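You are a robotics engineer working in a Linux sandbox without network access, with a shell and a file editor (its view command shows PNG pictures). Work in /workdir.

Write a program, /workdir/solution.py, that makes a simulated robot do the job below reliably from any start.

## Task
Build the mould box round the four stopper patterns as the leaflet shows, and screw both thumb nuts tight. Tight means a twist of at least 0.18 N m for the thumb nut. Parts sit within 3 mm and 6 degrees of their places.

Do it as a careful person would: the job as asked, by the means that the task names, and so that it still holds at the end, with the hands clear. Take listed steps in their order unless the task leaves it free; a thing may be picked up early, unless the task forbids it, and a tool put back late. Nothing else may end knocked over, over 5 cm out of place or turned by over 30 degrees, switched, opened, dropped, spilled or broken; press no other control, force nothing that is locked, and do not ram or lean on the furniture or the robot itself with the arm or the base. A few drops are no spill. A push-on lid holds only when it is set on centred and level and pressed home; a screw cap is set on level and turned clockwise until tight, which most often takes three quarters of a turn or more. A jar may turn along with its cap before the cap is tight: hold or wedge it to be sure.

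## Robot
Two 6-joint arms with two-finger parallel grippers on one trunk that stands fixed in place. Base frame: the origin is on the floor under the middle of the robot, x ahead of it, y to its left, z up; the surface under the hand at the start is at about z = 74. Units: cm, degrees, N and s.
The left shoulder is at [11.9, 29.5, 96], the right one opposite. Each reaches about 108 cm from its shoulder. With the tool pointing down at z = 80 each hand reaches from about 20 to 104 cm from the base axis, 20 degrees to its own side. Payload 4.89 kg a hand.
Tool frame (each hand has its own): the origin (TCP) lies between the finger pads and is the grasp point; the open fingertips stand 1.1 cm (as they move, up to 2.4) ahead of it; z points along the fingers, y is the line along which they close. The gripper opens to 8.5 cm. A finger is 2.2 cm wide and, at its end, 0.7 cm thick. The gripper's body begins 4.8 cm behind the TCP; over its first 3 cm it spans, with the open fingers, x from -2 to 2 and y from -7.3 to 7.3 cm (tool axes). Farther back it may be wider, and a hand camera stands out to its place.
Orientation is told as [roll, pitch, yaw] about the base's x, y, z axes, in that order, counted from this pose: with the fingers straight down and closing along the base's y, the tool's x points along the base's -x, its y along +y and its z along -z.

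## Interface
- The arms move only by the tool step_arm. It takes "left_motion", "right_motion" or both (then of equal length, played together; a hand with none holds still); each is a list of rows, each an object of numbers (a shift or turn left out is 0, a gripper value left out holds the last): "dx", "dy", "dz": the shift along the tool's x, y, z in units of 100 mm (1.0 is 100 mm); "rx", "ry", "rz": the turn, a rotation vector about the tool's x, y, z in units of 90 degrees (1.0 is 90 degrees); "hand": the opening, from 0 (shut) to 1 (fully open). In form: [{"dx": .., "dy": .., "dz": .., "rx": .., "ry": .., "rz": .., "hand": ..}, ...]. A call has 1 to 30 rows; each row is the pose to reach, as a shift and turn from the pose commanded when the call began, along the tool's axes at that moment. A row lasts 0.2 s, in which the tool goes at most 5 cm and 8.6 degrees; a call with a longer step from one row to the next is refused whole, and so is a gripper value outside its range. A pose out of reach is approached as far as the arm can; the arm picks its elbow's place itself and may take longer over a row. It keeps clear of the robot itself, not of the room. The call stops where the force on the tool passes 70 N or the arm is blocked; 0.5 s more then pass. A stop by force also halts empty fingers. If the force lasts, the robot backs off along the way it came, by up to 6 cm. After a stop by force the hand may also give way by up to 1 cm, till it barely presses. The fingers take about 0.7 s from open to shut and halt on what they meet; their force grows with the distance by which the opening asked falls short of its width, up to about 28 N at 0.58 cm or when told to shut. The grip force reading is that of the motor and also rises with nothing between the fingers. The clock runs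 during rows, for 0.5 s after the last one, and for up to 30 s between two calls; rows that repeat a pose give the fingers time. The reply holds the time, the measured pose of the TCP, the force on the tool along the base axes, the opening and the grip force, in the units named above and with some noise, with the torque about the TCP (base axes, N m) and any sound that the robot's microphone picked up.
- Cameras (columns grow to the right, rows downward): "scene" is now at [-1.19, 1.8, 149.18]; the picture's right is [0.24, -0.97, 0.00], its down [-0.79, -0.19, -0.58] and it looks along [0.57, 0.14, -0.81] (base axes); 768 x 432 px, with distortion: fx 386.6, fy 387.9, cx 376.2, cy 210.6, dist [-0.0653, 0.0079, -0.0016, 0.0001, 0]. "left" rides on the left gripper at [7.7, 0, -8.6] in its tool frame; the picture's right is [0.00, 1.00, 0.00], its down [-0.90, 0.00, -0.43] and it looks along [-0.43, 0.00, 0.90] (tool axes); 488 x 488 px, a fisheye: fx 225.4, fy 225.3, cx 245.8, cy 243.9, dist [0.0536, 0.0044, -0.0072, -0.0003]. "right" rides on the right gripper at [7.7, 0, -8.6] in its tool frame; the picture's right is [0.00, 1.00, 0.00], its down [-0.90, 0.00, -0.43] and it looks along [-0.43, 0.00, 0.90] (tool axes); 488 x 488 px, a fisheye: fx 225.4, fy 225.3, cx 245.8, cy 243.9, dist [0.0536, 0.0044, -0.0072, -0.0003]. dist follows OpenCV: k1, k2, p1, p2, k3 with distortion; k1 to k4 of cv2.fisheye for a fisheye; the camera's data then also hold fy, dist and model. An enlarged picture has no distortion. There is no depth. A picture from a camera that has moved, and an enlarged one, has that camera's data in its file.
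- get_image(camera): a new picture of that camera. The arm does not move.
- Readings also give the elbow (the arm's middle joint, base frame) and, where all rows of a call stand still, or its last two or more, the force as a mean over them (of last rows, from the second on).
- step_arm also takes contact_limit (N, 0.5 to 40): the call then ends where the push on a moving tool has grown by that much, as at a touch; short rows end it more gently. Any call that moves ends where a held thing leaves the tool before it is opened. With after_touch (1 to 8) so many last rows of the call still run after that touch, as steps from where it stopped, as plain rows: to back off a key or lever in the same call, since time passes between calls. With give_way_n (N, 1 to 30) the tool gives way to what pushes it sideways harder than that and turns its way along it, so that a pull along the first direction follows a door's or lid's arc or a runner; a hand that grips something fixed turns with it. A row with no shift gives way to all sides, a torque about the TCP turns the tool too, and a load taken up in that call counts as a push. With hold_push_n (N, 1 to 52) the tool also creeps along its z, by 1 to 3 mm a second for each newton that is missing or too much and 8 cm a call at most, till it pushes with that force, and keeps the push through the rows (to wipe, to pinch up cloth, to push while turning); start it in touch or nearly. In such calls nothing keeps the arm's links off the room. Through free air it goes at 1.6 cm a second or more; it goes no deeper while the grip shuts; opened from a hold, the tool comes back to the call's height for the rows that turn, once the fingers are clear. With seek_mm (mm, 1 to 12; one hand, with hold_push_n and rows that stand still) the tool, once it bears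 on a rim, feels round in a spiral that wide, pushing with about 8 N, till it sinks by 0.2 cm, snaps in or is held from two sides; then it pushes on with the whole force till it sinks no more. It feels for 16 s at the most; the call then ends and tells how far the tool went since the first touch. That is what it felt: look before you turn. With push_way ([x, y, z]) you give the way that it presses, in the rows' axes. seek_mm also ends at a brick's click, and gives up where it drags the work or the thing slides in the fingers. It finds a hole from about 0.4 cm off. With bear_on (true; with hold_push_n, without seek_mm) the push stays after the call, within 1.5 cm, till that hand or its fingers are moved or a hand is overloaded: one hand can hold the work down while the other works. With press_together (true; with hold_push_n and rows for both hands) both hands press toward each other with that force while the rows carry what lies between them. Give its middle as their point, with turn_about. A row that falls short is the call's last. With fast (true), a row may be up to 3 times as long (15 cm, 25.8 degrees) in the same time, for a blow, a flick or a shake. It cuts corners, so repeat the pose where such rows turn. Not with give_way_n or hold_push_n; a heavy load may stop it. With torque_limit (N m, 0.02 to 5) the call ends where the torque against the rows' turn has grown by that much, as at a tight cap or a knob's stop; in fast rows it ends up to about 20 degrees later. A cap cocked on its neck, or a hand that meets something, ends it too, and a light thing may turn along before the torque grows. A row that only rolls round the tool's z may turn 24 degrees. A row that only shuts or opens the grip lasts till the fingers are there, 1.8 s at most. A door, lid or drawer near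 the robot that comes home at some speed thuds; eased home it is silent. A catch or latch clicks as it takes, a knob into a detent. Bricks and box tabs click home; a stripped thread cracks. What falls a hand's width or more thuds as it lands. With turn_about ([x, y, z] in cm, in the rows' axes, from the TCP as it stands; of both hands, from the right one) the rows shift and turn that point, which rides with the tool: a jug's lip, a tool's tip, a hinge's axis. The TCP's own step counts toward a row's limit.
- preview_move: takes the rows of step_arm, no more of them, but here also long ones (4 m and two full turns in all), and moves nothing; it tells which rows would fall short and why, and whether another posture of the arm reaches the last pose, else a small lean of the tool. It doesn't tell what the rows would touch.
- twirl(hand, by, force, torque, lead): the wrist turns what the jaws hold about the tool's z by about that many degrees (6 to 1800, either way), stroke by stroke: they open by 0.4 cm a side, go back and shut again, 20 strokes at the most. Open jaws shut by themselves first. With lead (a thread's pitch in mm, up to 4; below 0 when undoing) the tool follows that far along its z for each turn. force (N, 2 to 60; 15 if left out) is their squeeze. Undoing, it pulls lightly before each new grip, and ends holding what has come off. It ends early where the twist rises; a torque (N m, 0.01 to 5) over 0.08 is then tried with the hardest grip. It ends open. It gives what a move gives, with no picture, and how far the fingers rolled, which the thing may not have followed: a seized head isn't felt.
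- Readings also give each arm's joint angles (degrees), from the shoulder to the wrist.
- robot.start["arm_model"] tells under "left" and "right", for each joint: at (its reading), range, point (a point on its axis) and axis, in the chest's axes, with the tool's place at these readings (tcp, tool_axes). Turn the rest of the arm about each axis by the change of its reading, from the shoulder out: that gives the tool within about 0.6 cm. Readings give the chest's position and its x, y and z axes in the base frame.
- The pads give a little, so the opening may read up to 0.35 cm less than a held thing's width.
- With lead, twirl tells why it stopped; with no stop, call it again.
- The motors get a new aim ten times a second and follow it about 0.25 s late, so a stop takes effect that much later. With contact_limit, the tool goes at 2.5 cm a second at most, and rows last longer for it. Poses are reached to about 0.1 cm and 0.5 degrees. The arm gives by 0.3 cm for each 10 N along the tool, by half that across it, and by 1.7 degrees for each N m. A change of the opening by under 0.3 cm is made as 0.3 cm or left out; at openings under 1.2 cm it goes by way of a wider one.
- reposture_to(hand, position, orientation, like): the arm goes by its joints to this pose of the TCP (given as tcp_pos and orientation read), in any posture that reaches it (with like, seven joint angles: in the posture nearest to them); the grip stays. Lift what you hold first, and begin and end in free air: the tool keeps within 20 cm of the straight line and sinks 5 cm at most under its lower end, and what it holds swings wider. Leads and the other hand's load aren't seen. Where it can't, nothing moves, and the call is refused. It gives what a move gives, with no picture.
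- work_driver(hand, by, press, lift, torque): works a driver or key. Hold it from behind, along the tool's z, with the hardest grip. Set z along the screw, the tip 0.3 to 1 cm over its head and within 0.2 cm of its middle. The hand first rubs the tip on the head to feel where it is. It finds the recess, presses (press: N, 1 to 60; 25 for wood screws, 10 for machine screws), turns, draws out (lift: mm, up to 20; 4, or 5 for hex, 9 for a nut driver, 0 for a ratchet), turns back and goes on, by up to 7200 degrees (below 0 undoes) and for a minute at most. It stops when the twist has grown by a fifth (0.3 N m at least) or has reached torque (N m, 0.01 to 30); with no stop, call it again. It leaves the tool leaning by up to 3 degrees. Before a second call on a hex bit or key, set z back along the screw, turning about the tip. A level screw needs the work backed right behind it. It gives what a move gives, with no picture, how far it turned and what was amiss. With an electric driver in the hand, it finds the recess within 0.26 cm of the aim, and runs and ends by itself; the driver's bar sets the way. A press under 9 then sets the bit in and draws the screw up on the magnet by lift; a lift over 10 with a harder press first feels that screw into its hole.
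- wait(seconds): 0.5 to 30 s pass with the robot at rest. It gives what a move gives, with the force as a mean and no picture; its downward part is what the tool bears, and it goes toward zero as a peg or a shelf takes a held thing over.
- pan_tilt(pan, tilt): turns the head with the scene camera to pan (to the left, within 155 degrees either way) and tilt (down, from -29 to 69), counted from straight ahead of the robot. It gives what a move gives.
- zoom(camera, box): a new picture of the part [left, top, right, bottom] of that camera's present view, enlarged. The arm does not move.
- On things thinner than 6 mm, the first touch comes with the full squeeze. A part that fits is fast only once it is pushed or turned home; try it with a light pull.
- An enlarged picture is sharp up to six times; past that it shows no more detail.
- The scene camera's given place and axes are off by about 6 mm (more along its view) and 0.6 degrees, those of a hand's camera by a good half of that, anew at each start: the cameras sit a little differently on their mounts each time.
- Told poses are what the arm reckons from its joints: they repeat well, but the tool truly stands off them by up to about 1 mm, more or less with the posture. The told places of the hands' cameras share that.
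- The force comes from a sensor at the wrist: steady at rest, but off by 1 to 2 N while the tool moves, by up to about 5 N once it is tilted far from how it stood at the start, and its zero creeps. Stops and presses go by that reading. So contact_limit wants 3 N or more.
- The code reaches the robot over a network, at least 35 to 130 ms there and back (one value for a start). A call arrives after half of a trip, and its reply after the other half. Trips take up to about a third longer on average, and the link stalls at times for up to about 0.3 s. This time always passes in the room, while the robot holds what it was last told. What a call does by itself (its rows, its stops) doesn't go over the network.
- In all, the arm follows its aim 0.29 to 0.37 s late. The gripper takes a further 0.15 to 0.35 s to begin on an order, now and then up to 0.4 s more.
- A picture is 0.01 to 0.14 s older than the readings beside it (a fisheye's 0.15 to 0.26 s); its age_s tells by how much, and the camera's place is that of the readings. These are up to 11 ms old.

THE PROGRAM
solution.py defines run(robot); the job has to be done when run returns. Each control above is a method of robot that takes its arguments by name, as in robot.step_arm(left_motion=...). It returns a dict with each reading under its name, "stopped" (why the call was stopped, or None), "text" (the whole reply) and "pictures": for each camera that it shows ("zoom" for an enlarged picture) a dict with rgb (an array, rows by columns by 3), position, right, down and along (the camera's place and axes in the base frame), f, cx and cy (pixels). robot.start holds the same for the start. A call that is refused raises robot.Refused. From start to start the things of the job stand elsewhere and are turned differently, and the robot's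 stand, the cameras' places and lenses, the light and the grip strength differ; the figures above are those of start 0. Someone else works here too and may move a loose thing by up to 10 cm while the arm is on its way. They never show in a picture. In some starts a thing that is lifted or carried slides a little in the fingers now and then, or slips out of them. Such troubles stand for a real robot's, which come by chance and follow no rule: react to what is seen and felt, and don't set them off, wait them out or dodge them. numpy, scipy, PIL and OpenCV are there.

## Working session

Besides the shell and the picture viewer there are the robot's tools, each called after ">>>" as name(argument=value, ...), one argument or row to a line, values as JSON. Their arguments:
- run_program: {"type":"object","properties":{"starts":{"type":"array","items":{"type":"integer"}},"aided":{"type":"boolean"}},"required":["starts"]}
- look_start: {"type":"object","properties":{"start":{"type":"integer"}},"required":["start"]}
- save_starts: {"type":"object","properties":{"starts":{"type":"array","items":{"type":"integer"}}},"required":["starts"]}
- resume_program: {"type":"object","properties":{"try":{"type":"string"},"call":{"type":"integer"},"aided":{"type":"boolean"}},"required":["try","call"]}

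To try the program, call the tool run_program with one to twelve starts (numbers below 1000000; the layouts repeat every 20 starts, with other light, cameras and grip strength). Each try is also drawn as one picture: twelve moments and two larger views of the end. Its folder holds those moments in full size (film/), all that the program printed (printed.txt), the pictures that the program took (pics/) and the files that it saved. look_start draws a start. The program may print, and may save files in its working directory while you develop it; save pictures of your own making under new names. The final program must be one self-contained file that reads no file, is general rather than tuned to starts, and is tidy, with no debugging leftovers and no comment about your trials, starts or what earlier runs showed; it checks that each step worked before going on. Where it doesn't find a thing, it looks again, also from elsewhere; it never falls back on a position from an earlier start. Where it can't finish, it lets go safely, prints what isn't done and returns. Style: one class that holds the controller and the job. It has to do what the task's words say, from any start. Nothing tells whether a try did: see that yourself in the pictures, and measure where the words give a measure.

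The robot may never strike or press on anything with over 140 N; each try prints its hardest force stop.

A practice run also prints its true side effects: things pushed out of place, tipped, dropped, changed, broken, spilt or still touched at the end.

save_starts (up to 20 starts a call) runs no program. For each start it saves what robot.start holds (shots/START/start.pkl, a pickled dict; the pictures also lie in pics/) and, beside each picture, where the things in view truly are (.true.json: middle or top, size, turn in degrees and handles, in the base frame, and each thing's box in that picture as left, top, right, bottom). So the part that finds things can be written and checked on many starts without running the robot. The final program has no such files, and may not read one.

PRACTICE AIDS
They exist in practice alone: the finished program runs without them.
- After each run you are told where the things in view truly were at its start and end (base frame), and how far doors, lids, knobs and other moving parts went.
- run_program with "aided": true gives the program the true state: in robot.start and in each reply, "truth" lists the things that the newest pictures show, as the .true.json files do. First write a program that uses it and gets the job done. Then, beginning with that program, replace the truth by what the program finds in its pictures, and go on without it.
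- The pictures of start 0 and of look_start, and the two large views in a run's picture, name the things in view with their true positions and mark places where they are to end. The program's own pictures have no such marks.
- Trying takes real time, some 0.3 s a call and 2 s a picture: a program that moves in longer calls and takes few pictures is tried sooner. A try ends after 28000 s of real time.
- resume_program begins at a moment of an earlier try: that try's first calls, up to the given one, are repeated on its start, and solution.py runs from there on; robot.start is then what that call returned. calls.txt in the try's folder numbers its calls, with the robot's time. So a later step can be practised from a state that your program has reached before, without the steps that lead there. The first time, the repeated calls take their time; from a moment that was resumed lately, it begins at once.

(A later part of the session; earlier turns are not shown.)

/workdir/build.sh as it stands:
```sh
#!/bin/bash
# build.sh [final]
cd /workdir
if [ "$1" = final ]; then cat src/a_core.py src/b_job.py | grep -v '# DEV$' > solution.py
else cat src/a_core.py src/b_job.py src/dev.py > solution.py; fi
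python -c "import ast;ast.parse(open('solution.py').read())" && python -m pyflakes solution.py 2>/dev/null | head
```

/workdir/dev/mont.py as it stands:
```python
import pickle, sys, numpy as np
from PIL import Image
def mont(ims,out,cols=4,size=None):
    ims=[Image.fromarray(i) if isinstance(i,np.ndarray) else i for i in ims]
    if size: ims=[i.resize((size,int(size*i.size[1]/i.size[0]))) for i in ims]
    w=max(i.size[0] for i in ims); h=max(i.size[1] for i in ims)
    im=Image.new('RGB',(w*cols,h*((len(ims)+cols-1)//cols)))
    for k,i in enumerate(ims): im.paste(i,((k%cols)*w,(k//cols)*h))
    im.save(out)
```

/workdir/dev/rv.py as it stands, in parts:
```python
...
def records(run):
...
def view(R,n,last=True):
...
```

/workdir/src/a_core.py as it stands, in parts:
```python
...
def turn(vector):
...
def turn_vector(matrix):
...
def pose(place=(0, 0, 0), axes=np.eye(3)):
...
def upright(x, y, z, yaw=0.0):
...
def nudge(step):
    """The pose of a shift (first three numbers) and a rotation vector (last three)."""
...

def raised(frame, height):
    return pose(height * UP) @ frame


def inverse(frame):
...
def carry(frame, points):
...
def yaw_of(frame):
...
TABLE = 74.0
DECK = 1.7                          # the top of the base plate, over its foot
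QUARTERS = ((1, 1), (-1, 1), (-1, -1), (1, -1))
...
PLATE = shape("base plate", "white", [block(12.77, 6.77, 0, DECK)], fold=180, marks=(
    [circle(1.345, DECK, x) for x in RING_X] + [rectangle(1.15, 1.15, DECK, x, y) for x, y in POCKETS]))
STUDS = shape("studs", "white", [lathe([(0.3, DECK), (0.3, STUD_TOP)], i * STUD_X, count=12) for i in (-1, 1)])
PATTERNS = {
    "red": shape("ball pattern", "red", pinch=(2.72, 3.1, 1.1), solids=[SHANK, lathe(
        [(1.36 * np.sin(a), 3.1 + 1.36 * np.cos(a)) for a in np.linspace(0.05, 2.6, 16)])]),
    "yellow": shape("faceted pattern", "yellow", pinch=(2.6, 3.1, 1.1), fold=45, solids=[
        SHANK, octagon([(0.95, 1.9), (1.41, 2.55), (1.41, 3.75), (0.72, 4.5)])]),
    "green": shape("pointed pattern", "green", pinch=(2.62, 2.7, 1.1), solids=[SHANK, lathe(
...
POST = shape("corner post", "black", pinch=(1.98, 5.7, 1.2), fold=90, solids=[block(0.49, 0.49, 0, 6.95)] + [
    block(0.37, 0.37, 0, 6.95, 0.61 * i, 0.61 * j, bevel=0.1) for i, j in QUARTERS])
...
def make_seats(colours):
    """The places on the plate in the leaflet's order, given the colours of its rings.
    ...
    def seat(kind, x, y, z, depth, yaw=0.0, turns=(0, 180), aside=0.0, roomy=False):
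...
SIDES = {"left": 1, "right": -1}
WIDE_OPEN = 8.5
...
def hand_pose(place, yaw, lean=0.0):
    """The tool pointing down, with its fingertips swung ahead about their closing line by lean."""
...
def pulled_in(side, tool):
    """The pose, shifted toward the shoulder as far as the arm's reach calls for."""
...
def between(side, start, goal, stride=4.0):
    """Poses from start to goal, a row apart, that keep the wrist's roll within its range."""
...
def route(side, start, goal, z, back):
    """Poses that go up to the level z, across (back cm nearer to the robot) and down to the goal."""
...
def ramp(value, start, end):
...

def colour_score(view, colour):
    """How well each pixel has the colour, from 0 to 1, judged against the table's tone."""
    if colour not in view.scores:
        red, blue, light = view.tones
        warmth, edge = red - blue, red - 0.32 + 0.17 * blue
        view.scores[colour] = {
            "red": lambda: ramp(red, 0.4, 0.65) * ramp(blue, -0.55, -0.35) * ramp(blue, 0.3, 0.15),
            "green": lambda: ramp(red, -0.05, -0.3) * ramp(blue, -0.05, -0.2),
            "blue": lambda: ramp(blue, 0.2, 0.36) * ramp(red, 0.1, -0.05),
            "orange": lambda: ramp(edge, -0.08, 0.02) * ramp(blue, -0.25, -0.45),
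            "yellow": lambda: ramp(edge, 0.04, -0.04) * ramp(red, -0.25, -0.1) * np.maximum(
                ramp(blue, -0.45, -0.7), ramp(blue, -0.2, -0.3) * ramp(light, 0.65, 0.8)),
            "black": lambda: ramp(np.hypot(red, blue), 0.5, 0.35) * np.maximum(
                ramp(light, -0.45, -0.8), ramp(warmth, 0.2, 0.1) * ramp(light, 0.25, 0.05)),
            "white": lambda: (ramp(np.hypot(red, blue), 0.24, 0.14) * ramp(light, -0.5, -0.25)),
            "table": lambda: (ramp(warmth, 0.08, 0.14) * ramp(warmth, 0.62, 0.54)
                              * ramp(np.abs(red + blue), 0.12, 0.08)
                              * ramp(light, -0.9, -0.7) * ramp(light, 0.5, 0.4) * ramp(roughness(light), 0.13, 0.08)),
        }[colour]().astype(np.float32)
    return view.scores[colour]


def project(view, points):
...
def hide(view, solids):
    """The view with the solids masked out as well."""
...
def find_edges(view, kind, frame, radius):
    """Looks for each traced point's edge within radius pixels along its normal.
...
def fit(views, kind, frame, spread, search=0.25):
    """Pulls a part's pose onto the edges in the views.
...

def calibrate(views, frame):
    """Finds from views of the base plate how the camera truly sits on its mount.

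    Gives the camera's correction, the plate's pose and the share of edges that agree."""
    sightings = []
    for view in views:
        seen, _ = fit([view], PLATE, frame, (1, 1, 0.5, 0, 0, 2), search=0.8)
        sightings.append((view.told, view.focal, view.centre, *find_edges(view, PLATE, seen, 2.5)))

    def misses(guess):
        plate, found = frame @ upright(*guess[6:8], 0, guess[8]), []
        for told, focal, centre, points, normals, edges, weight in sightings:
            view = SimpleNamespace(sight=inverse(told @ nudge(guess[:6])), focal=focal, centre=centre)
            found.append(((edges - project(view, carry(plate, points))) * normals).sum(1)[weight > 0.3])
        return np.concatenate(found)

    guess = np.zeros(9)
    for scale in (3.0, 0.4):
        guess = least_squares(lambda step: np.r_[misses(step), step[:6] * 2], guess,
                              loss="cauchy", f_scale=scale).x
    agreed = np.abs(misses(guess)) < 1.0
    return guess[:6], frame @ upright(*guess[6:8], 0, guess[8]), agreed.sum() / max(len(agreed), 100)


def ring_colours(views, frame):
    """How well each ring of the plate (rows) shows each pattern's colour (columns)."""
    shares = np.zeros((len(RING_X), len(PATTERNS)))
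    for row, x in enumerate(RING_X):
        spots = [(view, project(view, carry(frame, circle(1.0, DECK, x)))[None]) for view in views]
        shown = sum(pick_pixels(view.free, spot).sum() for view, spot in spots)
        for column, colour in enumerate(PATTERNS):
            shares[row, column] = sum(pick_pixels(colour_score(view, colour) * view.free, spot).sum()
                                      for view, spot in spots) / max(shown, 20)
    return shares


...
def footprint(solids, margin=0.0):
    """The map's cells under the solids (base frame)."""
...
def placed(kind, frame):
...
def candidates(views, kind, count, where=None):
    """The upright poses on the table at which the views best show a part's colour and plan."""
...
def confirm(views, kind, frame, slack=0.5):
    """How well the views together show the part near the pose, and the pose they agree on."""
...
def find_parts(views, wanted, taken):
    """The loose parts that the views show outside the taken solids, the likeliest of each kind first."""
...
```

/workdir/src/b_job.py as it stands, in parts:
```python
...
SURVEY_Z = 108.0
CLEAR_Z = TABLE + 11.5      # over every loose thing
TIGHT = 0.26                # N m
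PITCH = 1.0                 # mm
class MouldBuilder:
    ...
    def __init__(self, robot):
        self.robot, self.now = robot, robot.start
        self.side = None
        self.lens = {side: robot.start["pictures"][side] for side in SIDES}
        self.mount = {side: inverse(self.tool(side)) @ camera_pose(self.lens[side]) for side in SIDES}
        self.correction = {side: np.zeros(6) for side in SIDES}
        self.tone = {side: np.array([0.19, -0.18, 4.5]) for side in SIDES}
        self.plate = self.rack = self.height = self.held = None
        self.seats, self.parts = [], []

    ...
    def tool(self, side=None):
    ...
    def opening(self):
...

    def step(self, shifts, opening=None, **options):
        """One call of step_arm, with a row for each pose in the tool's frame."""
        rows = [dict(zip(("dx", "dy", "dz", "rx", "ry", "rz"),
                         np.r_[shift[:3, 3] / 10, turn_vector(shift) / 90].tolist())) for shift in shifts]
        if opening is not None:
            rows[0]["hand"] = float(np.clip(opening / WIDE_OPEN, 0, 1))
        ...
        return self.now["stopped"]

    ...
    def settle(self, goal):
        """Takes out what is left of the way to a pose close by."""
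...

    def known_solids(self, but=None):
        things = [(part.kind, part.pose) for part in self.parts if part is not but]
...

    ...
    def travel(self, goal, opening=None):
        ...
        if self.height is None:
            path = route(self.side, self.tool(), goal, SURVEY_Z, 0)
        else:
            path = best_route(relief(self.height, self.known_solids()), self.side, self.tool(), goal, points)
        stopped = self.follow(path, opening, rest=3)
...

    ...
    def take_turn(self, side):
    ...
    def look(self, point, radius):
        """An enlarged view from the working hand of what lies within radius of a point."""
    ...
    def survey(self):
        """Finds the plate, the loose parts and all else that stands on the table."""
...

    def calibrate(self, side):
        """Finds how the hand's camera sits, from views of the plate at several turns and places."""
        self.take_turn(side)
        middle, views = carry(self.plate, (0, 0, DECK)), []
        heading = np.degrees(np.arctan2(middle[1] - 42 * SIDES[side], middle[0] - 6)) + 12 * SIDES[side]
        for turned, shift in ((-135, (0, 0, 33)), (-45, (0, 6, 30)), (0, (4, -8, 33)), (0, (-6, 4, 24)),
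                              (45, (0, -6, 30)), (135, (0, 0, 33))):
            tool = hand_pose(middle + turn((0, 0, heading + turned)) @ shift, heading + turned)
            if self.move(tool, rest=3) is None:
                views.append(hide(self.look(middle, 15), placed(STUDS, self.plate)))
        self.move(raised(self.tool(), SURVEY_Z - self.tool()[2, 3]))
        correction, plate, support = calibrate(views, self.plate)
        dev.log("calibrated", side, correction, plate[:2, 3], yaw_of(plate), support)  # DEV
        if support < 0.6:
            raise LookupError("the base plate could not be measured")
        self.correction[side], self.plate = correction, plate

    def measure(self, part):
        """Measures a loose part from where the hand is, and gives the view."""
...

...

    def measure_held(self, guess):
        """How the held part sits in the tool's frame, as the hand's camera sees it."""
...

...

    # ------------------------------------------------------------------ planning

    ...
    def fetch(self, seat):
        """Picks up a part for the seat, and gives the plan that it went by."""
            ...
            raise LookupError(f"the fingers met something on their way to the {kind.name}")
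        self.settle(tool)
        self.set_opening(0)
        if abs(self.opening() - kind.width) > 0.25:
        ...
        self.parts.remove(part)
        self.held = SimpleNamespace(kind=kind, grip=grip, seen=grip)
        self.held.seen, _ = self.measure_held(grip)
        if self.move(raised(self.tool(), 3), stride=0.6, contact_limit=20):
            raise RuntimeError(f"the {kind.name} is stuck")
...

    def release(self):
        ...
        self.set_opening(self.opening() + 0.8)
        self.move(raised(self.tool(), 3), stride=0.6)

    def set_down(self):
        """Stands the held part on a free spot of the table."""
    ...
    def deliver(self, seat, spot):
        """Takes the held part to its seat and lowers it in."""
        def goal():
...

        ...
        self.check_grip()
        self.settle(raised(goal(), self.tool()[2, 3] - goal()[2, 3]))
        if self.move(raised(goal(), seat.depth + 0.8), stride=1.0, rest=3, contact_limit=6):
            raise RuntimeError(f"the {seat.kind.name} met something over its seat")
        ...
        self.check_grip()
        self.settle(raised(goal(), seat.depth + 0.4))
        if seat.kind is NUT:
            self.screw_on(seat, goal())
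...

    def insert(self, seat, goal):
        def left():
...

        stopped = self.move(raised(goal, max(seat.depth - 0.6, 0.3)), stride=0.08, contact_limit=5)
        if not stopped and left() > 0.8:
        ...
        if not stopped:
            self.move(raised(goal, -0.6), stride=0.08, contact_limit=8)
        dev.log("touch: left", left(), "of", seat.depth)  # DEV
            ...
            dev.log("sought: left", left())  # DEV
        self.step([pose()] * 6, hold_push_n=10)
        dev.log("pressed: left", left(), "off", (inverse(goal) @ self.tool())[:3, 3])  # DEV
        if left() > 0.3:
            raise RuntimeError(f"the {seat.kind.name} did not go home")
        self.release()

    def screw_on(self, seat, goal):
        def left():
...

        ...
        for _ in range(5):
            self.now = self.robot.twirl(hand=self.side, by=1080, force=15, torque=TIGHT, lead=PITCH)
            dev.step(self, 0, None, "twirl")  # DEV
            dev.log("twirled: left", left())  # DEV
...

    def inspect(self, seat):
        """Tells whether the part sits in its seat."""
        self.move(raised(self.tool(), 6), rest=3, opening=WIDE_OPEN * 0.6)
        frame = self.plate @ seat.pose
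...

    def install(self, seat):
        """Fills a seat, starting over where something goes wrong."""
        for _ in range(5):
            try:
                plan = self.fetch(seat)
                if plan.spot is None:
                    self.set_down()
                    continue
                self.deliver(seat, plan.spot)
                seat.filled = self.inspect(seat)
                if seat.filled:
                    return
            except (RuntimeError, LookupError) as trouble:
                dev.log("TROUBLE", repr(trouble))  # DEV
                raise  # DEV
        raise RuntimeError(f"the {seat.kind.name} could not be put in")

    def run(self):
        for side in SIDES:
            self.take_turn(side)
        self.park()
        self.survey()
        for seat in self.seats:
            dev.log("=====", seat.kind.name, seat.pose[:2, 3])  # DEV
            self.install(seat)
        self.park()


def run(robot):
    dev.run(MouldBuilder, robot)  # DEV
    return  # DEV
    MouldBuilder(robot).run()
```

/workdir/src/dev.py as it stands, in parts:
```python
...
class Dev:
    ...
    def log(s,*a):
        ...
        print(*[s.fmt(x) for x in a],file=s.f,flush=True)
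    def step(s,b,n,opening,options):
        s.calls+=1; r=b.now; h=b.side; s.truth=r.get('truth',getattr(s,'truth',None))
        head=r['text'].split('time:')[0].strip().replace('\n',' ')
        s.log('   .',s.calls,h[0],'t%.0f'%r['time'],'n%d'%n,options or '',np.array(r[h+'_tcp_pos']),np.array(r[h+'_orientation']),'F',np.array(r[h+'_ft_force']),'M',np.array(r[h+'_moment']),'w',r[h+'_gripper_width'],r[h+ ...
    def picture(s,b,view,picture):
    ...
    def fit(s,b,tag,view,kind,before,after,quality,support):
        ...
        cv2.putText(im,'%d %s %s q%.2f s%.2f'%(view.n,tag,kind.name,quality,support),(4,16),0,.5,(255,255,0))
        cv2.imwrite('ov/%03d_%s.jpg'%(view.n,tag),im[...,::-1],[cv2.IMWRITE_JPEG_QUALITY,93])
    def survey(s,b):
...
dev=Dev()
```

```bash
cd /workdir && python - <<'EOF'
import re
s=open('src/a_core.py').read()
s=s.replace('''def colour_score(view, colour):''','''def dip(view, image):
    """How far each pixel lies below what is round it, for spots as small as the parts."""
    size = int(np.clip(4.5 * view.focal / max(view.told[2, 3] - TABLE - 8, 8), 15, 400))
    return cv2.morphologyEx(image, cv2.MORPH_BLACKHAT, np.ones((size, size), np.uint8))


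def colour_score(view, colour):''')
s=s.replace('''            "black": lambda: ramp(np.hypot(red, blue), 0.5, 0.35) * np.maximum(
                ramp(light, -0.45, -0.8), ramp(warmth, 0.2, 0.1) * ramp(light, 0.25, 0.05)),''','''            "black": lambda: (ramp(np.hypot(red, blue), 0.5, 0.35)
                              * np.maximum(ramp(light, -0.45, -0.8), ramp(warmth, 0.2, 0.1) * ramp(light, 0.25, 0.05))
                              * ramp(dip(view, cv2.blur(light + 1.5 * warmth, (3, 3))), 0.3, 0.6)),''')
open('src/a_core.py','w').write(s)
EOF
cat dev/t5.py; cat > dev/t7.py <<'EOF'
from rv import *
R=records('009')
V=[view(R,n) for n in range(1,25)]
plate=upright(51.2,14.55,74,120.4)
wanted=Counter(s.kind.name for s in make_seats(list(PATTERNS)))
t=time.time()
for f in candidates(V,POST,10,~footprint(placed(PLATE,plate),.5)):
    q,f=confirm(V,POST,f); print(round(q,2),f[:2,3])
parts=find_parts(V,wanted,placed(PLATE,plate))
print(' '.join('%s%.2f(%.0f,%.0f)'%(p.kind.name[:3],p.quality,*p.pose[:2,3]) for p in parts),time.time()-t)
EOF
python dev/t7.py
```

```text
from t2 import *
from collections import Counter
WANT=Counter(s.kind.name for s in make_seats(list(PATTERNS)))
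if __name__=='__main__':
  out=[]; R={}
  for s in (20,21,25,29,30,32,35,36):
    V=load(f'007_start{s}',CAL[s]); S=[v for v in V if v.tag=='survey']; T=truth(s)
    t=time.time(); plate=placed(PLATE,CAL[s]['plate'])+placed(STUDS,CAL[s]['plate'])
    parts=find_parts(S,WANT,plate); t1=time.time()
    known=plate+[x for p in parts for x in placed(p.kind,p.pose)]+placed(RACK,find_rack(parts))
    H,tab=carve(S,known); t2=time.time(); rg=relief(H,known); t3=time.time()
    o=[]
    for p in parts:
        d=min([np.hypot(*(p.pose[:2,3]-t['centre'][:2])) for t in T if t['name']==NAMES.get(p.kind.name,p.kind.name)]+[99])
        o.append('%s%.2f%s'%(p.kind.name[:3],p.quality,'' if d<.6 else '(%.0f,%.0f)'%tuple(p.pose[:2,3])))
    print(s,' '.join(o),'%.1f %.1f %.1f'%(t1-t,t2-t1,t3-t2))
    im=cv2.applyColorMap(np.clip(H*8+(H>0)*30,0,255).astype(np.uint8),cv2.COLORMAP_TURBO)[...,::-1].copy()
    im[footprint(known)]=255
    out.append(np.ascontiguousarray(im[::-1,::-1])); R[s]=(H,parts,known)
  mont(out,'view/a.png',cols=4)
0.8 [69.32 58.66]
0.81 [67.8  -1.77]
0.78 [64.65 46.24]
0.26 [90.62 72.71]
0.67 [93.34 48.43]
0.4 [112.03 -62.45]
0.19 [80.37 32.38]
0.19 [122.75 -66.84]
0.23 [81.97 36.83]
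0.11 [122.12 -61.46]
cla0.92(72,30) lon0.84(55,46) lon0.79(50,46) sho0.72(59,42) sho0.71(59,51) fun0.86(47,-5) bal0.89(77,-25) fac0.81(35,-18) poi0.84(35,1) dru0.87(65,34) thu0.88(72,3) thu0.86(53,-13) cor0.81(68,-2) cor0.80(69,59) cor0.78(65,46) cor0.62(93,48) loc0.64(66,-6) loc0.62(59,-17) loc0.61(63,-19) loc0.59(66,5) 8.776512861251831
```

```bash
cd /workdir && sed -i 's/find_rack(parts)/find_rack(parts,None)/; s/H,tab=carve/H=carve/' dev/t5.py && sed -n 1,30p dev/t2.py && cat dev/off.py | head -40 && python dev/t5.py 2>&1 | tail -12
```

```text
from t1 import *
CAL=pickle.load(open('dev/cal.pkl','rb'))
NAMES={'ball pattern':'ball stopper pattern','faceted pattern':'faceted stopper pattern','pointed pattern':'pointed stopper pattern','drum pattern':'drum stopper pattern'}
KINDS=[(k,1) for k in PATTERNS.values()]+[(DOME,4),(POST,4),(NUT,2),(FUNNEL,1),(BAR,1),(LONG_WALL,2),(SHORT_WALL,2)]
if __name__=='__main__':
 for s in map(int,sys.argv[1:]):
    V=load(f'007_start{s}',CAL[s]); S=[v for v in V if v.tag=='survey']; T=truth(s); print('==',s)
    where=~footprint(placed(PLATE,CAL[s]['plate']),.5)
    for k,n in KINDS:
        t0=time.time(); c=candidates(S,k,n+6,where); r=sorted([confirm(S,k,f) for f in c],key=lambda x:-x[0])
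        tt=[t for t in T if t['name']==NAMES.get(k.name,k.name)]
        o=[]
        for q,f in r[:n+2]:
            d=min([np.hypot(*(f[:2,3]-t['centre'][:2])) for t in tt]+[99])
            o.append('%.2f:%s'%(q,'%.2f'%d if d<1 else '(%.0f,%.0f)'%tuple(f[:2,3])))
        print(k.name[:8],len(tt),' '.join(o[:n]),'|',' '.join(o[n:]),'%.1fs'%(time.time()-t0))
import sys,pickle,time; sys.path[:0]=['src','dev']
from a_core import *
import a_core
from mont import mont
np.set_printoptions(precision=3,suppress=True,linewidth=200)
a=np.radians(25.54)
MOUNT=pose((7.71,0,-8.58),np.array([[0,1,0],[-np.cos(a),0,-np.sin(a)],[-np.sin(a),0,np.cos(a)]]).T)
def load(run,corr=None,tone=None):
    L=pickle.load(open(f'runs/{run}/log.pkl','rb')); V=[]; T={}
    for l in L:
        t=table_tone(l['pic']['rgb'])
        if t is not None and not (tone and l['cam'] in T): T[l['cam']]=t
        v=make_view(l['pic'],T.get(l['cam'],np.array([.19,-.17,4.5])),l['read'].get(l['cam']+'_gripper_width',8.5),MOUNT,np.zeros(6) if corr is None else corr[l['cam']])
        v.tag=l['tag']; v.side=l['cam']; v.rgb=l['pic']['rgb']; v.read=l['read']; V.append(v)
    return V
def draw(v,kind,T,im=None,col=(0,255,255)):
    im=v.rgb.copy() if im is None else im
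    p,n,o=trace(v,kind,T)
    for u in project(v,carry(T,p)):
        if 0<=u[0]<im.shape[1]-1 and 0<=u[1]<im.shape[0]-1: im[int(round(u[1])),int(round(u[0]))]=col
    return im
def classes(v):
    out=np.zeros(v.rgb.shape,np.float32)
    for c,col in dict(table=(90,60,40),white=(255,255,255),black=(255,0,255),red=(255,0,0),green=(0,255,0),blue=(0,0,255),yellow=(255,255,0),orange=(255,128,0)).items():
        s=colour_score(v,c)[...,None]; out=out*(1-s)+s*np.array(col)
    return (out*(0.3+0.7*v.free[...,None])).astype(np.uint8)
20 cla0.91(72,30) lon0.81 lon0.71 sho0.77(59,42) sho0.72 fun0.88(47,-5) bal0.91 fac0.90 poi0.82 dru0.87 thu0.89(53,-13) thu0.88(72,3) cor0.82 cor0.81 cor0.81 cor0.48 loc0.64 loc0.63 loc0.62 loc0.62 6.1 0.2 0.0
21 cla0.93(87,7) lon0.79 lon0.77 sho0.78(75,33) sho0.77 fun0.89(60,-29) bal0.89 fac0.90 poi0.78 dru0.86 thu0.85(60,5) thu0.85(80,-30) cor0.81 cor0.81 cor0.80 cor0.72 loc0.54 loc0.54 loc0.54 loc0.52 6.0 0.2 0.0
25 cla0.92(86,-1) lon0.73 lon0.71 sho0.79(78,22) sho0.78 fun0.90(78,-21) bal0.88 fac0.89 poi0.79 dru0.84 thu0.84(58,-23) thu0.80(57,-17) cor0.85 cor0.81 cor0.81 cor0.80 loc0.56 loc0.55 loc0.54 loc0.50 6.0 0.2 0.0
29 cla0.92(84,-2) lon0.84 lon0.79 sho0.80 sho0.78(77,32) fun0.90(60,-23) bal0.90 fac0.89 poi0.81 dru0.86 thu0.87(73,-5) thu0.76(102,-16) cor0.84 cor0.82 cor0.80 cor0.79 loc0.66 loc0.62 loc0.59 loc0.55 6.2 0.2 0.0
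30 cla0.92(87,-0) lon0.82 lon0.69 sho0.79 sho0.79 fun0.84(87,-42) bal0.90 fac0.87 poi0.80 dru0.87 thu0.87(59,-46) thu0.86(60,-18) cor0.83 cor0.82 cor0.80 cor0.75 loc0.58(100,-25) loc0.57 loc0.53 loc0.52 6.0 0.2 0.0
32 cla0.93(73,10) lon0.83 lon0.72 sho0.72 sho0.71(62,37) fun0.89(68,-8) bal0.91 fac0.86 poi0.83 dru0.87 thu0.90(75,-24) thu0.79(32,-11) cor0.86 cor0.83 cor0.79 cor0.79 loc0.63 loc0.62 loc0.62 loc0.61 6.8 0.2 0.0
35 cla0.91(77,14) lon0.78 lon0.72 sho0.80(71,35) sho0.67 fun0.81(95,-15) bal0.89 fac0.90 poi0.80 dru0.85 thu0.88(49,-6) thu0.87(67,-26) cor0.84 cor0.82 cor0.81 cor0.78 loc0.56 loc0.53 loc0.53 loc0.51 6.4 0.2 0.0
36 cla0.91(83,-9) lon0.76 lon0.73 sho0.81 sho0.80(78,22) fun0.90(72,-31) bal0.89 fac0.89 poi0.80 dru0.87 thu0.87(69,-42) thu0.86(72,-10) cor0.83 cor0.80 cor0.79 cor0.65 loc0.57 loc0.55 loc0.54 loc0.53 6.4 0.2 0.0
```

```bash
cd /workdir && python - <<'EOF'
s=open('src/a_core.py').read()
a=s.index('def calibrate(views, frame):'); b=s.index('def ring_colours')
s=s[:a]+'''def calibrate(groups, frame):
    """Finds from views of the base plate how the camera truly sits on its mount.

    Within a group of views only the wrist has rolled, so they share the arm's own small error.
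    Gives the camera's correction, the plate's pose and the share of edges that agree."""
    sightings = []
    for group, views in enumerate(groups):
        for view in views:
            seen, _ = fit([view], PLATE, frame, (1, 1, 0.5, 0, 0, 2), search=0.8)
            sightings.append((group, view, *find_edges(view, PLATE, seen, 2.5)))

    def misses(guess):
        found = []
        for group, view, points, normals, edges, weight in sightings:
            plate = pose(guess[9:].reshape(-1, 3)[group]) @ frame @ upright(*guess[6:8], 0, guess[8])
            trial = SimpleNamespace(sight=inverse(view.told @ nudge(guess[:6])), focal=view.focal, centre=view.centre)
            found.append(((edges - project(trial, carry(plate, points))) * normals).sum(1)[weight > 0.3])
        return np.concatenate(found)

    guess = np.zeros(9 + 3 * len(groups))
    for scale in (5.0, 0.4):
        guess = least_squares(lambda step: np.r_[scale * np.arcsinh(misses(step) / scale), 2 * step[:6],
                                                 15 * step[9:]], guess).x
    agreed = np.abs(misses(guess)) < 1.0
    return guess[:6], frame @ upright(*guess[6:8], 0, guess[8]), agreed.sum() / max(len(agreed), 100)


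'''+s[b:]
s=s.replace("DECK = 1.7                          #","DECK = 1.75                         #")
s=s.replace('''def raised(frame, height):''','''def step_of(frame):
    return np.r_[frame[:3, 3], turn_vector(frame)]


def raised(frame, height):''')
open('src/a_core.py','w').write(s)

s=open('src/b_job.py').read()
a=s.index('    def step(self'); b=s.index('    def known_solids')
s=s[:a]+'''    def take(self, reply, aim=None):
        """Takes in a reply. Rows count from the commanded pose, which the arm is within its play of."""
        self.now = reply
        if aim is None or reply["stopped"]:
            self.aim[self.side] = self.tool()
        else:
            miss = step_of(inverse(aim) @ self.tool())
            self.aim[self.side] = aim @ nudge(miss - 0.7 * np.clip(miss, -PLAY, PLAY))
        if self.held and abs(self.opening() - self.held.kind.width) > 0.3:
            kind, self.held = self.held.kind, None
            raise LookupError(f"the {kind.name} slipped out of the fingers")
        return reply["stopped"]

    def step(self, shifts, opening=None, **options):
        """One call of step_arm, with a row for each shift of the commanded pose."""
        rows = [dict(zip(("dx", "dy", "dz", "rx", "ry", "rz"), (step_of(shift) / ROW_UNITS).tolist()))
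                for shift in shifts]
        if opening is not None:
            rows[0]["hand"] = float(np.clip(opening / WIDE_OPEN, 0, 1))
        reply = self.robot.step_arm(**{f"{self.side}_motion": rows}, **options)
        dev.step(self, reply, len(rows), opening, options, self.aim[self.side] @ shifts[-1])  # DEV
        return self.take(reply, None if "hold_push_n" in options else self.aim[self.side] @ shifts[-1])

    def follow(self, path, opening=None, rest=0, **options):
        """Takes the tool through the poses and rests at the last. Tells why it stopped short, if so."""
        path = list(path) + [path[-1]] * rest
        while path:
            aim = self.aim[self.side]
            path[:1] = between(self.side, aim, path[0], stride=4.9)
            shifts = list(takewhile(lambda shift: np.linalg.norm(turn_vector(shift)) < 165,
                                    (inverse(aim) @ tool for tool in path[:30])))
            stopped = self.step(shifts, opening, **options)
            if stopped:
                return stopped
            if np.linalg.norm((self.tool() - path[len(shifts) - 1])[:3, 3]) > 1.5:
                return "it fell short"
            del path[:len(shifts)]
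        return None

    def move(self, goal, stride=4.0, **options):
        path = between(self.side, self.aim[self.side], goal, stride)
        return self.follow([pulled_in(self.side, tool) for tool in path], **options)

    def lift(self, height, stride=0.6, **options):
        return self.move(raised(self.aim[self.side], height), stride, **options)

    def set_opening(self, opening):
        self.step([pose()], opening)

'''+s[b:]
s=s.replace('''TIGHT = 0.26''','''ROW_UNITS = np.array([10, 10, 10, 90, 90, 90])
PLAY = np.array([0.1, 0.1, 0.1, 0.35, 0.35, 0.35])
TIGHT = 0.26''')
s=s.replace('''        self.lens = {side''','''        self.aim = {side: self.tool(side) for side in SIDES}
        self.lens = {side''')
s=s.replace("path = route(self.side, self.tool(), goal, SURVEY_Z, 0)","path = route(self.side, self.aim[self.side], goal, SURVEY_Z, 0)")
s=s.replace("self.known_solids()), self.side, self.tool(), goal, points)","self.known_solids()), self.side, self.aim[self.side], goal, points)")
a=s.index('    def calibrate(self, side)'); b=s.index('    def measure(self, part)')
s=s[:a]+'''    def calibrate(self, side):
        """Finds how the hand's camera sits, from views of the plate at several turns and places."""
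        self.take_turn(side)
        middle, groups = carry(self.plate, (0, 0, DECK)), []
        heading = np.degrees(np.arctan2(middle[1] - 42 * SIDES[side], middle[0] - 6)) + 12 * SIDES[side]
        for shift, turns in (((0, 11, 31), [0]), ((0, 0, 31), (-120, 0, 120)), ((0, 0, 14), (120, 0, -120)),
                             ((0, -11, 31), [0])):
            groups.append([])
            for angle in turns:
                if self.move(hand_pose(middle + turn((0, 0, heading)) @ shift, heading + angle), rest=3) is None:
                    groups[-1].append(hide(self.look(middle, 15), placed(STUDS, self.plate)))
        correction, plate, support = calibrate(groups, self.plate)
        dev.log("calibrated", side, correction, plate[:2, 3], yaw_of(plate), support)  # DEV
        if support < 0.6:
            raise LookupError("the base plate could not be measured")
        self.correction[side], self.plate = correction, plate

'''+s[b:]
a=s.index('    def measure_held(self'); b=s.index('    # ------------------------------------------------------------------ planning')
s=s[:a]+'''    def look_at_held(self):
        kind = self.held.kind
        if kind.fold == 180:
            return self.look(carry(self.tool(), (0.55 * kind.half[0], 0, 2)), 0.7 * kind.half[0] + 2)
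        return self.look(carry(self.tool() @ self.held.grip, (0, 0, kind.height / 2)), 4.0)

    def fit_held(self, view, guess, spread):
        """How the held part sits in the tool's frame, and the share of its edges that agree."""
        frame, support = fit([view], self.held.kind, view.tool @ guess, spread, search=0.35)
        dev.fit(self, "held", view, self.held.kind, view.tool @ guess, frame, 0, support)  # DEV
        return inverse(view.tool) @ frame, support

    def note_grip(self):
        """Measures the part that the fingers have just shut on."""
        view = self.look_at_held()
        grip, support = self.fit_held(view, self.held.grip, (0.1, 0.2, 0.003, 0.3, 0.1, 0.5))
        if support > 0.5:
            self.held.grip = grip
        self.held.seen, self.held.support = self.fit_held(view, self.held.grip, IN_HAND)

    def check_grip(self):
        """Follows up a slide of the held part in the fingers."""
        seen, support = self.fit_held(self.look_at_held(), self.held.seen, IN_HAND)
        if support > 0.5:
            self.held.grip = seen @ inverse(self.held.seen) @ self.held.grip
            self.held.seen = seen

'''+s[b:]
s=s.replace("TIGHT = 0.26","IN_HAND = (0.3, 0.2, 0.3, 5, 5, 0.5)\nTIGHT = 0.26")
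s=s.replace("        self.settle(tool)\n","")
s=s.replace('''        self.held = SimpleNamespace(kind=kind, grip=grip, seen=grip)
        self.held.seen, _ = self.measure_held(grip)
        if self.move(raised(self.tool(), 3), stride=0.6, contact_limit=20):''','''        self.held = SimpleNamespace(kind=kind, grip=grip)
        self.note_grip()
        if self.lift(3, contact_limit=20):''')
s=s.replace("self.move(raised(self.tool(), 3), stride=0.6)","self.lift(3)")
s=s.replace("        self.settle(raised(goal(), self.tool()[2, 3] - goal()[2, 3]))\n","        self.move(raised(goal(), self.tool()[2, 3] - goal()[2, 3]))\n")
s=s.replace("        self.settle(raised(goal(), seat.depth + 0.4))\n","        self.move(raised(goal(), seat.depth + 0.5), stride=0.15, rest=1, contact_limit=6)\n")
s=s.replace("stopped = self.move(raised(goal, max(seat.depth - 0.6, 0.3)), stride=0.08, contact_limit=5)","stopped = self.move(raised(goal, max(seat.depth - 0.6, 0.3)), stride=0.1, contact_limit=5)")
s=s.replace("self.move(raised(goal, -0.6), stride=0.08, contact_limit=8)","self.move(raised(goal, -0.9), stride=0.1, contact_limit=8)")
s=s.replace("self.step([pose()] * 6, hold_push_n=10)","self.step([pose()] * 6, hold_push_n=15)")
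s=s.replace("if left() > 0.3:\n            raise RuntimeError(f\"the {seat.kind.name} did not go home\")","if left() > 0.5:\n            raise RuntimeError(f\"the {seat.kind.name} did not go home\")")
s=s.replace('''            self.now = self.robot.twirl(hand=self.side, by=1080, force=15, torque=TIGHT, lead=PITCH)
            dev.step(self, 0, None, "twirl")  # DEV''','''            self.take(self.robot.twirl(hand=self.side, by=1080, force=15, torque=TIGHT, lead=PITCH))
            dev.step(self, self.now, 0, None, "twirl", self.tool())  # DEV''')
s=s.replace("self.move(raised(self.tool(), 6), rest=3, opening=WIDE_OPEN * 0.6)","self.lift(6, stride=2, rest=3)")
a=s.index('    def install(self'); b=s.index('    def run(self)')
s=s[:a]+'''    def install(self, seat):
        """Fills a seat, starting over where something goes wrong."""
        for attempt in range(4):
            try:
                plan = self.fetch(seat)
                if plan.spot is None:
                    self.set_down()
                    continue
                self.deliver(seat, plan.spot)
                seat.filled = self.inspect(seat)
                if seat.filled:
                    return
            except (RuntimeError, LookupError) as trouble:
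                dev.log("TROUBLE", repr(trouble))  # DEV
                print("T", seat.kind.name[:9], str(trouble)[-28:])  # DEV
                if self.held:
                    self.look_at_held()
                    self.lift(seat.depth + 2)
                    self.set_down()
                    return
                if "slipped" in str(trouble):
                    where = self.tool()
                    for dx, dy in ((0, 0), (0, 8), (0, -8)):
                        self.move(pose((dx, dy, 100 - where[2, 3])) @ where, rest=2, opening=8.5)
                        self.look((*where[:2, 3], TABLE), 14)
                    return
                if attempt > 1 or "reach" in str(trouble):
                    return
                self.set_opening(self.opening() + 0.8)
                self.lift(4)
                self.survey()

'''+s[b:]
open('src/b_job.py','w').write(s)

s=open('src/dev.py').read()
s=s.replace("def step(s,b,n,opening,options):\n        s.calls+=1; r=b.now;","def step(s,b,r,n,opening,options,aim):\n        s.calls+=1;")
s=s.replace("np.array(r[h+'_orientation']),'F'","np.array(r[h+'_orientation']),'e',np.array(r[h+'_tcp_pos'])-aim[:3,3],'F'")
s=s.replace("'STOP '+str(r['stopped']) if r['stopped'] else '',head if (r['stopped'] or options=='twirl' or len(head)>60) else ''","'STOP '+str(r['stopped']).replace('the commanded pose is now the measured one','').replace('the force on the tool changed by as much as was asked','touch') if r['stopped'] else '',r['text'].replace('\\n',' | ') if (options=='twirl' or 'seek_mm' in options) else ''")
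s=s.replace("cv2.imwrite('ov/%03d_%s.jpg'%(view.n,tag)","cv2.imwrite('ov/%03d_%s.jpg'%(view.n,tag)")
open('src/dev.py','w').write(s)
EOF
./build.sh; grep -n "settle" solution.py
```

```text
(no output)
```

>>> run_program(
  starts=[2,3,4,6],
)

```text
start 2: the program ran to its end; ended at 294 s after 173 calls; force stops 0; side effects: mb dome2 is still touched; picture: runs/010_start2/film.png
truly, at the start (base frame, cm): mould box base middle [58.6, 4.9, 78.8], turned -9.0 degrees; ball stopper pattern middle [86.6, -19.1, 76.2], turned -20.0 degrees; faceted stopper pattern middle [79.3, -14.8, 76.2], turned -47.0 degrees; pointed stopper pattern middle [63.6, -22.6, 76.5], turned 24.0 degrees; drum stopper pattern middle [70.6, -32.2, 76.0], turned -136.0 degrees; locating dome middle [95.6, -29.9, 74.9], turned 9.0 degrees; locating dome middle [59.7, -28.4, 74.9], turned 24.0 degrees; locating dome middle [53.5, -31.3, 74.9], turned 95.0 degrees; corner post middle [92.2, 29.7, 77.5], turned -67.0 degrees; corner post middle [97.6, 28.0, 77.5], turned 109.0 degrees; corner post middle [77.7, -4.0, 77.5], turned -116.0 degrees; corner post middle [77.1, 10.4, 77.5], turned -62.0 degrees; long wall middle [56.0, 33.9, 77.5], turned -102.0 degrees; long wall middle [60.3, 33.0, 77.5], turned -102.0 degrees; short wall middle [65.6, 36.8, 77.5], turned -102.0 degrees; short wall middle [63.7, 27.4, 77.5], turned -102.0 degrees
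truly, at the end (base frame, cm): mould box base middle [58.6, 4.9, 78.8], turned -9.0 degrees; ball stopper pattern middle [53.7, 5.7, 78.0], turned -59.0 degrees; faceted stopper pattern middle [57.0, 5.2, 78.0], turned -54.0 degrees; pointed stopper pattern middle [60.4, 4.6, 78.3], turned 14.0 degrees; drum stopper pattern middle [70.4, -32.0, 76.0], turned -146.0 degrees; locating dome middle [95.6, -29.9, 74.9], turned 9.0 degrees; locating dome middle [59.7, -28.5, 74.9], turned 24.0 degrees; locating dome middle [53.5, -31.3, 74.9], turned 95.0 degrees; corner post middle [92.2, 29.7, 77.5], turned -67.0 degrees; corner post middle [97.6, 28.0, 77.5], turned 109.0 degrees; corner post middle [77.7, -4.0, 77.5], turned -116.0 degrees; corner post middle [77.1, 10.4, 77.5], turned -62.0 degrees; long wall middle [56.0, 33.9, 77.5], turned -102.0 degrees; long wall middle [60.3, 33.0, 77.5], turned -102.0 degrees; short wall middle [65.6, 36.8, 77.5], turned -102.0 degrees; short wall middle [63.7, 27.4, 77.5], turned -102.0 degrees
T drum patt n slipped out of the fingers
EXC ValueError('The truth value of an array with more than one element is ambiguous. Use a.any() or a.all()')
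filled 3

start 3: the program ran to its end; ended at 324 s after 184 calls; force stops 0; side effects: mb dome2 is still touched; picture: runs/010_start3/film.png
truly, at the start (base frame, cm): mould box base middle [59.6, 10.8, 78.8], turned -90.0 degrees; ball stopper pattern middle [57.9, -31.1, 76.2], turned -151.0 degrees; faceted stopper pattern middle [52.3, -8.0, 76.2], turned -11.0 degrees; pointed stopper pattern middle [37.2, 3.6, 76.5], turned 1.0 degrees; drum stopper pattern middle [45.8, -13.2, 76.0], turned 24.0 degrees; locating dome middle [46.6, 9.6, 74.9], turned -125.0 degrees; locating dome middle [40.5, -13.0, 74.9], turned 2.0 degrees; locating dome middle [40.3, 10.7, 74.9], turned -16.0 degrees; locating dome middle [57.4, -6.2, 74.9], turned -109.0 degrees; corner post middle [43.4, 31.8, 77.5], turned -89.0 degrees; corner post middle [72.9, 24.6, 77.5], turned -25.0 degrees; corner post middle [39.2, 19.6, 77.5], turned -39.0 degrees; corner post middle [84.8, 46.9, 77.5], turned -104.0 degrees; long wall middle [55.1, 41.3, 77.5], turned -86.0 degrees; long wall middle [59.5, 41.6, 77.5], turned -86.0 degrees; short wall middle [63.6, 46.7, 77.5], turned -86.0 degrees
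truly, at the end (base frame, cm): mould box base middle [59.6, 10.8, 78.8], turned -90.0 degrees; ball stopper pattern middle [59.5, 15.9, 78.0], turned -75.0 degrees; faceted stopper pattern middle [59.5, 12.5, 78.0], turned -45.0 degrees; pointed stopper pattern middle [59.6, 9.1, 78.3], turned -57.0 degrees; drum stopper pattern middle [59.6, 5.7, 77.8], turned 99.0 degrees; locating dome middle [46.6, 9.6, 74.9], turned -125.0 degrees; locating dome middle [40.5, -13.0, 74.9], turned 2.0 degrees; locating dome middle [40.2, 10.5, 74.9], turned -16.0 degrees; locating dome middle [57.4, -6.2, 74.9], turned -109.0 degrees; corner post middle [43.4, 31.8, 77.5], turned -89.0 degrees; corner post middle [72.9, 24.6, 77.5], turned -25.0 degrees; corner post middle [39.2, 19.6, 77.5], turned -39.0 degrees; corner post middle [84.8, 46.9, 77.5], turned -104.0 degrees; long wall middle [55.1, 41.3, 77.5], turned -86.0 degrees; long wall middle [59.5, 41.6, 77.5], turned -86.0 degrees; short wall middle [63.6, 46.7, 77.5], turned -86.0 degrees
EXC ValueError('The truth value of an array with more than one element is ambiguous. Use a.any() or a.all()')
filled 4

start 4: the program ran to its end; ended at 334 s after 184 calls; force stops 0; side effects: mb dome2 is still touched; picture: runs/010_start4/film.png
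truly, at the start (base frame, cm): mould box base middle [67.0, 14.5, 78.8], turned -90.0 degrees; ball stopper pattern middle [63.4, -26.0, 76.2], turned 3.0 degrees; faceted stopper pattern middle [50.9, 17.7, 76.2], turned -168.0 degrees; pointed stopper pattern middle [59.7, -1.6, 76.5], turned -158.0 degrees; drum stopper pattern middle [80.5, -9.0, 76.0], turned 69.0 degrees; locating dome middle [81.4, -1.2, 74.9], turned 103.0 degrees; locating dome middle [68.2, -16.9, 74.9], turned 20.0 degrees; locating dome middle [74.8, -1.8, 74.9], turned 72.0 degrees; locating dome middle [87.5, -17.5, 74.9], turned -84.0 degrees; corner post middle [95.9, 45.8, 77.5], turned -136.0 degrees; corner post middle [51.4, 33.3, 77.5], turned 70.0 degrees; corner post middle [76.4, 5.8, 77.5], turned -178.0 degrees; corner post middle [86.7, 41.8, 77.5], turned 158.0 degrees; long wall middle [68.0, 40.4, 77.5], turned -78.0 degrees; long wall middle [72.3, 41.3, 77.5], turned -78.0 degrees; short wall middle [75.6, 46.9, 77.5], turned -78.0 degrees
truly, at the end (base frame, cm): mould box base middle [67.0, 14.5, 78.8], turned -90.0 degrees; ball stopper pattern middle [67.0, 19.6, 78.0], turned 92.0 degrees; faceted stopper pattern middle [67.0, 16.2, 78.0], turned -180.0 degrees; pointed stopper pattern middle [67.0, 12.8, 78.3], turned -159.0 degrees; drum stopper pattern middle [67.0, 9.4, 77.8], turned 128.0 degrees; locating dome middle [81.4, -1.2, 74.9], turned 103.0 degrees; locating dome middle [68.2, -16.9, 74.9], turned 20.0 degrees; locating dome middle [74.8, -1.8, 74.9], turned 72.0 degrees; locating dome middle [87.5, -17.5, 74.9], turned -84.0 degrees; corner post middle [95.9, 45.8, 77.5], turned -136.0 degrees; corner post middle [51.4, 33.3, 77.5], turned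 70.0 degrees; corner post middle [76.4, 5.8, 77.5], turned -178.0 degrees; corner post middle [86.7, 41.8, 77.5], turned 158.0 degrees; long wall middle [68.0, 40.4, 77.5], turned -78.0 degrees; long wall middle [72.3, 41.3, 77.5], turned -78.0 degrees; short wall middle [75.6, 46.9, 77.5], turned -78.0 degrees
EXC ValueError('The truth value of an array with more than one element is ambiguous. Use a.any() or a.all()')
filled 4

start 6: the program ran to its end; ended at 329 s after 182 calls; force stops 0; side effects: mb dome0 is still touched; picture: runs/010_start6/film.png
truly, at the start (base frame, cm): mould box base middle [55.0, 17.5, 78.8], turned -156.0 degrees; ball stopper pattern middle [52.0, 1.1, 76.2], turned 147.0 degrees; faceted stopper pattern middle [49.6, -24.5, 76.2], turned -103.0 degrees; pointed stopper pattern middle [65.9, 1.9, 76.5], turned 22.0 degrees; drum stopper pattern middle [59.7, -18.6, 76.0], turned 64.0 degrees; locating dome middle [57.3, -14.3, 74.9], turned -118.0 degrees; locating dome middle [56.3, -26.2, 74.9], turned 165.0 degrees; locating dome middle [82.9, -16.0, 74.9], turned 150.0 degrees; locating dome middle [84.1, -12.2, 74.9], turned -138.0 degrees; corner post middle [50.2, 40.1, 77.5], turned -76.0 degrees; corner post middle [78.4, 41.8, 77.5], turned -174.0 degrees; corner post middle [85.8, 47.6, 77.5], turned -12.0 degrees; corner post middle [35.5, 22.6, 77.5], turned -45.0 degrees; long wall middle [57.8, 43.4, 77.5], turned -93.0 degrees; long wall middle [62.2, 43.2, 77.5], turned -93.0 degrees; short wall middle [66.8, 47.8, 77.5], turned -93.0 degrees
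truly, at the end (base frame, cm): mould box base middle [55.0, 17.5, 78.8], turned -156.0 degrees; ball stopper pattern middle [59.7, 19.6, 78.0], turned -159.0 degrees; faceted stopper pattern middle [56.6, 18.2, 78.0], turned -66.0 degrees; pointed stopper pattern middle [53.5, 16.8, 78.3], turned 76.0 degrees; drum stopper pattern middle [50.4, 15.4, 77.8], turned 132.0 degrees; locating dome middle [57.4, -14.2, 74.9], turned -118.0 degrees; locating dome middle [56.3, -26.2, 74.9], turned 165.0 degrees; locating dome middle [82.9, -16.0, 74.9], turned 150.0 degrees; locating dome middle [84.1, -12.2, 74.9], turned -138.0 degrees; corner post middle [50.2, 40.1, 77.5], turned -76.0 degrees; corner post middle [78.4, 41.8, 77.5], turned -174.0 degrees; corner post middle [85.8, 47.6, 77.5], turned -12.0 degrees; corner post middle [35.5, 22.6, 77.5], turned -45.0 degrees; long wall middle [57.8, 43.4, 77.5], turned -93.0 degrees; long wall middle [62.2, 43.2, 77.5], turned -93.0 degrees; short wall middle [66.8, 47.8, 77.5], turned -93.0 degrees
EXC ValueError('The truth value of an array with more than one element is ambiguous. Use a.any() or a.all()')
filled 4
```

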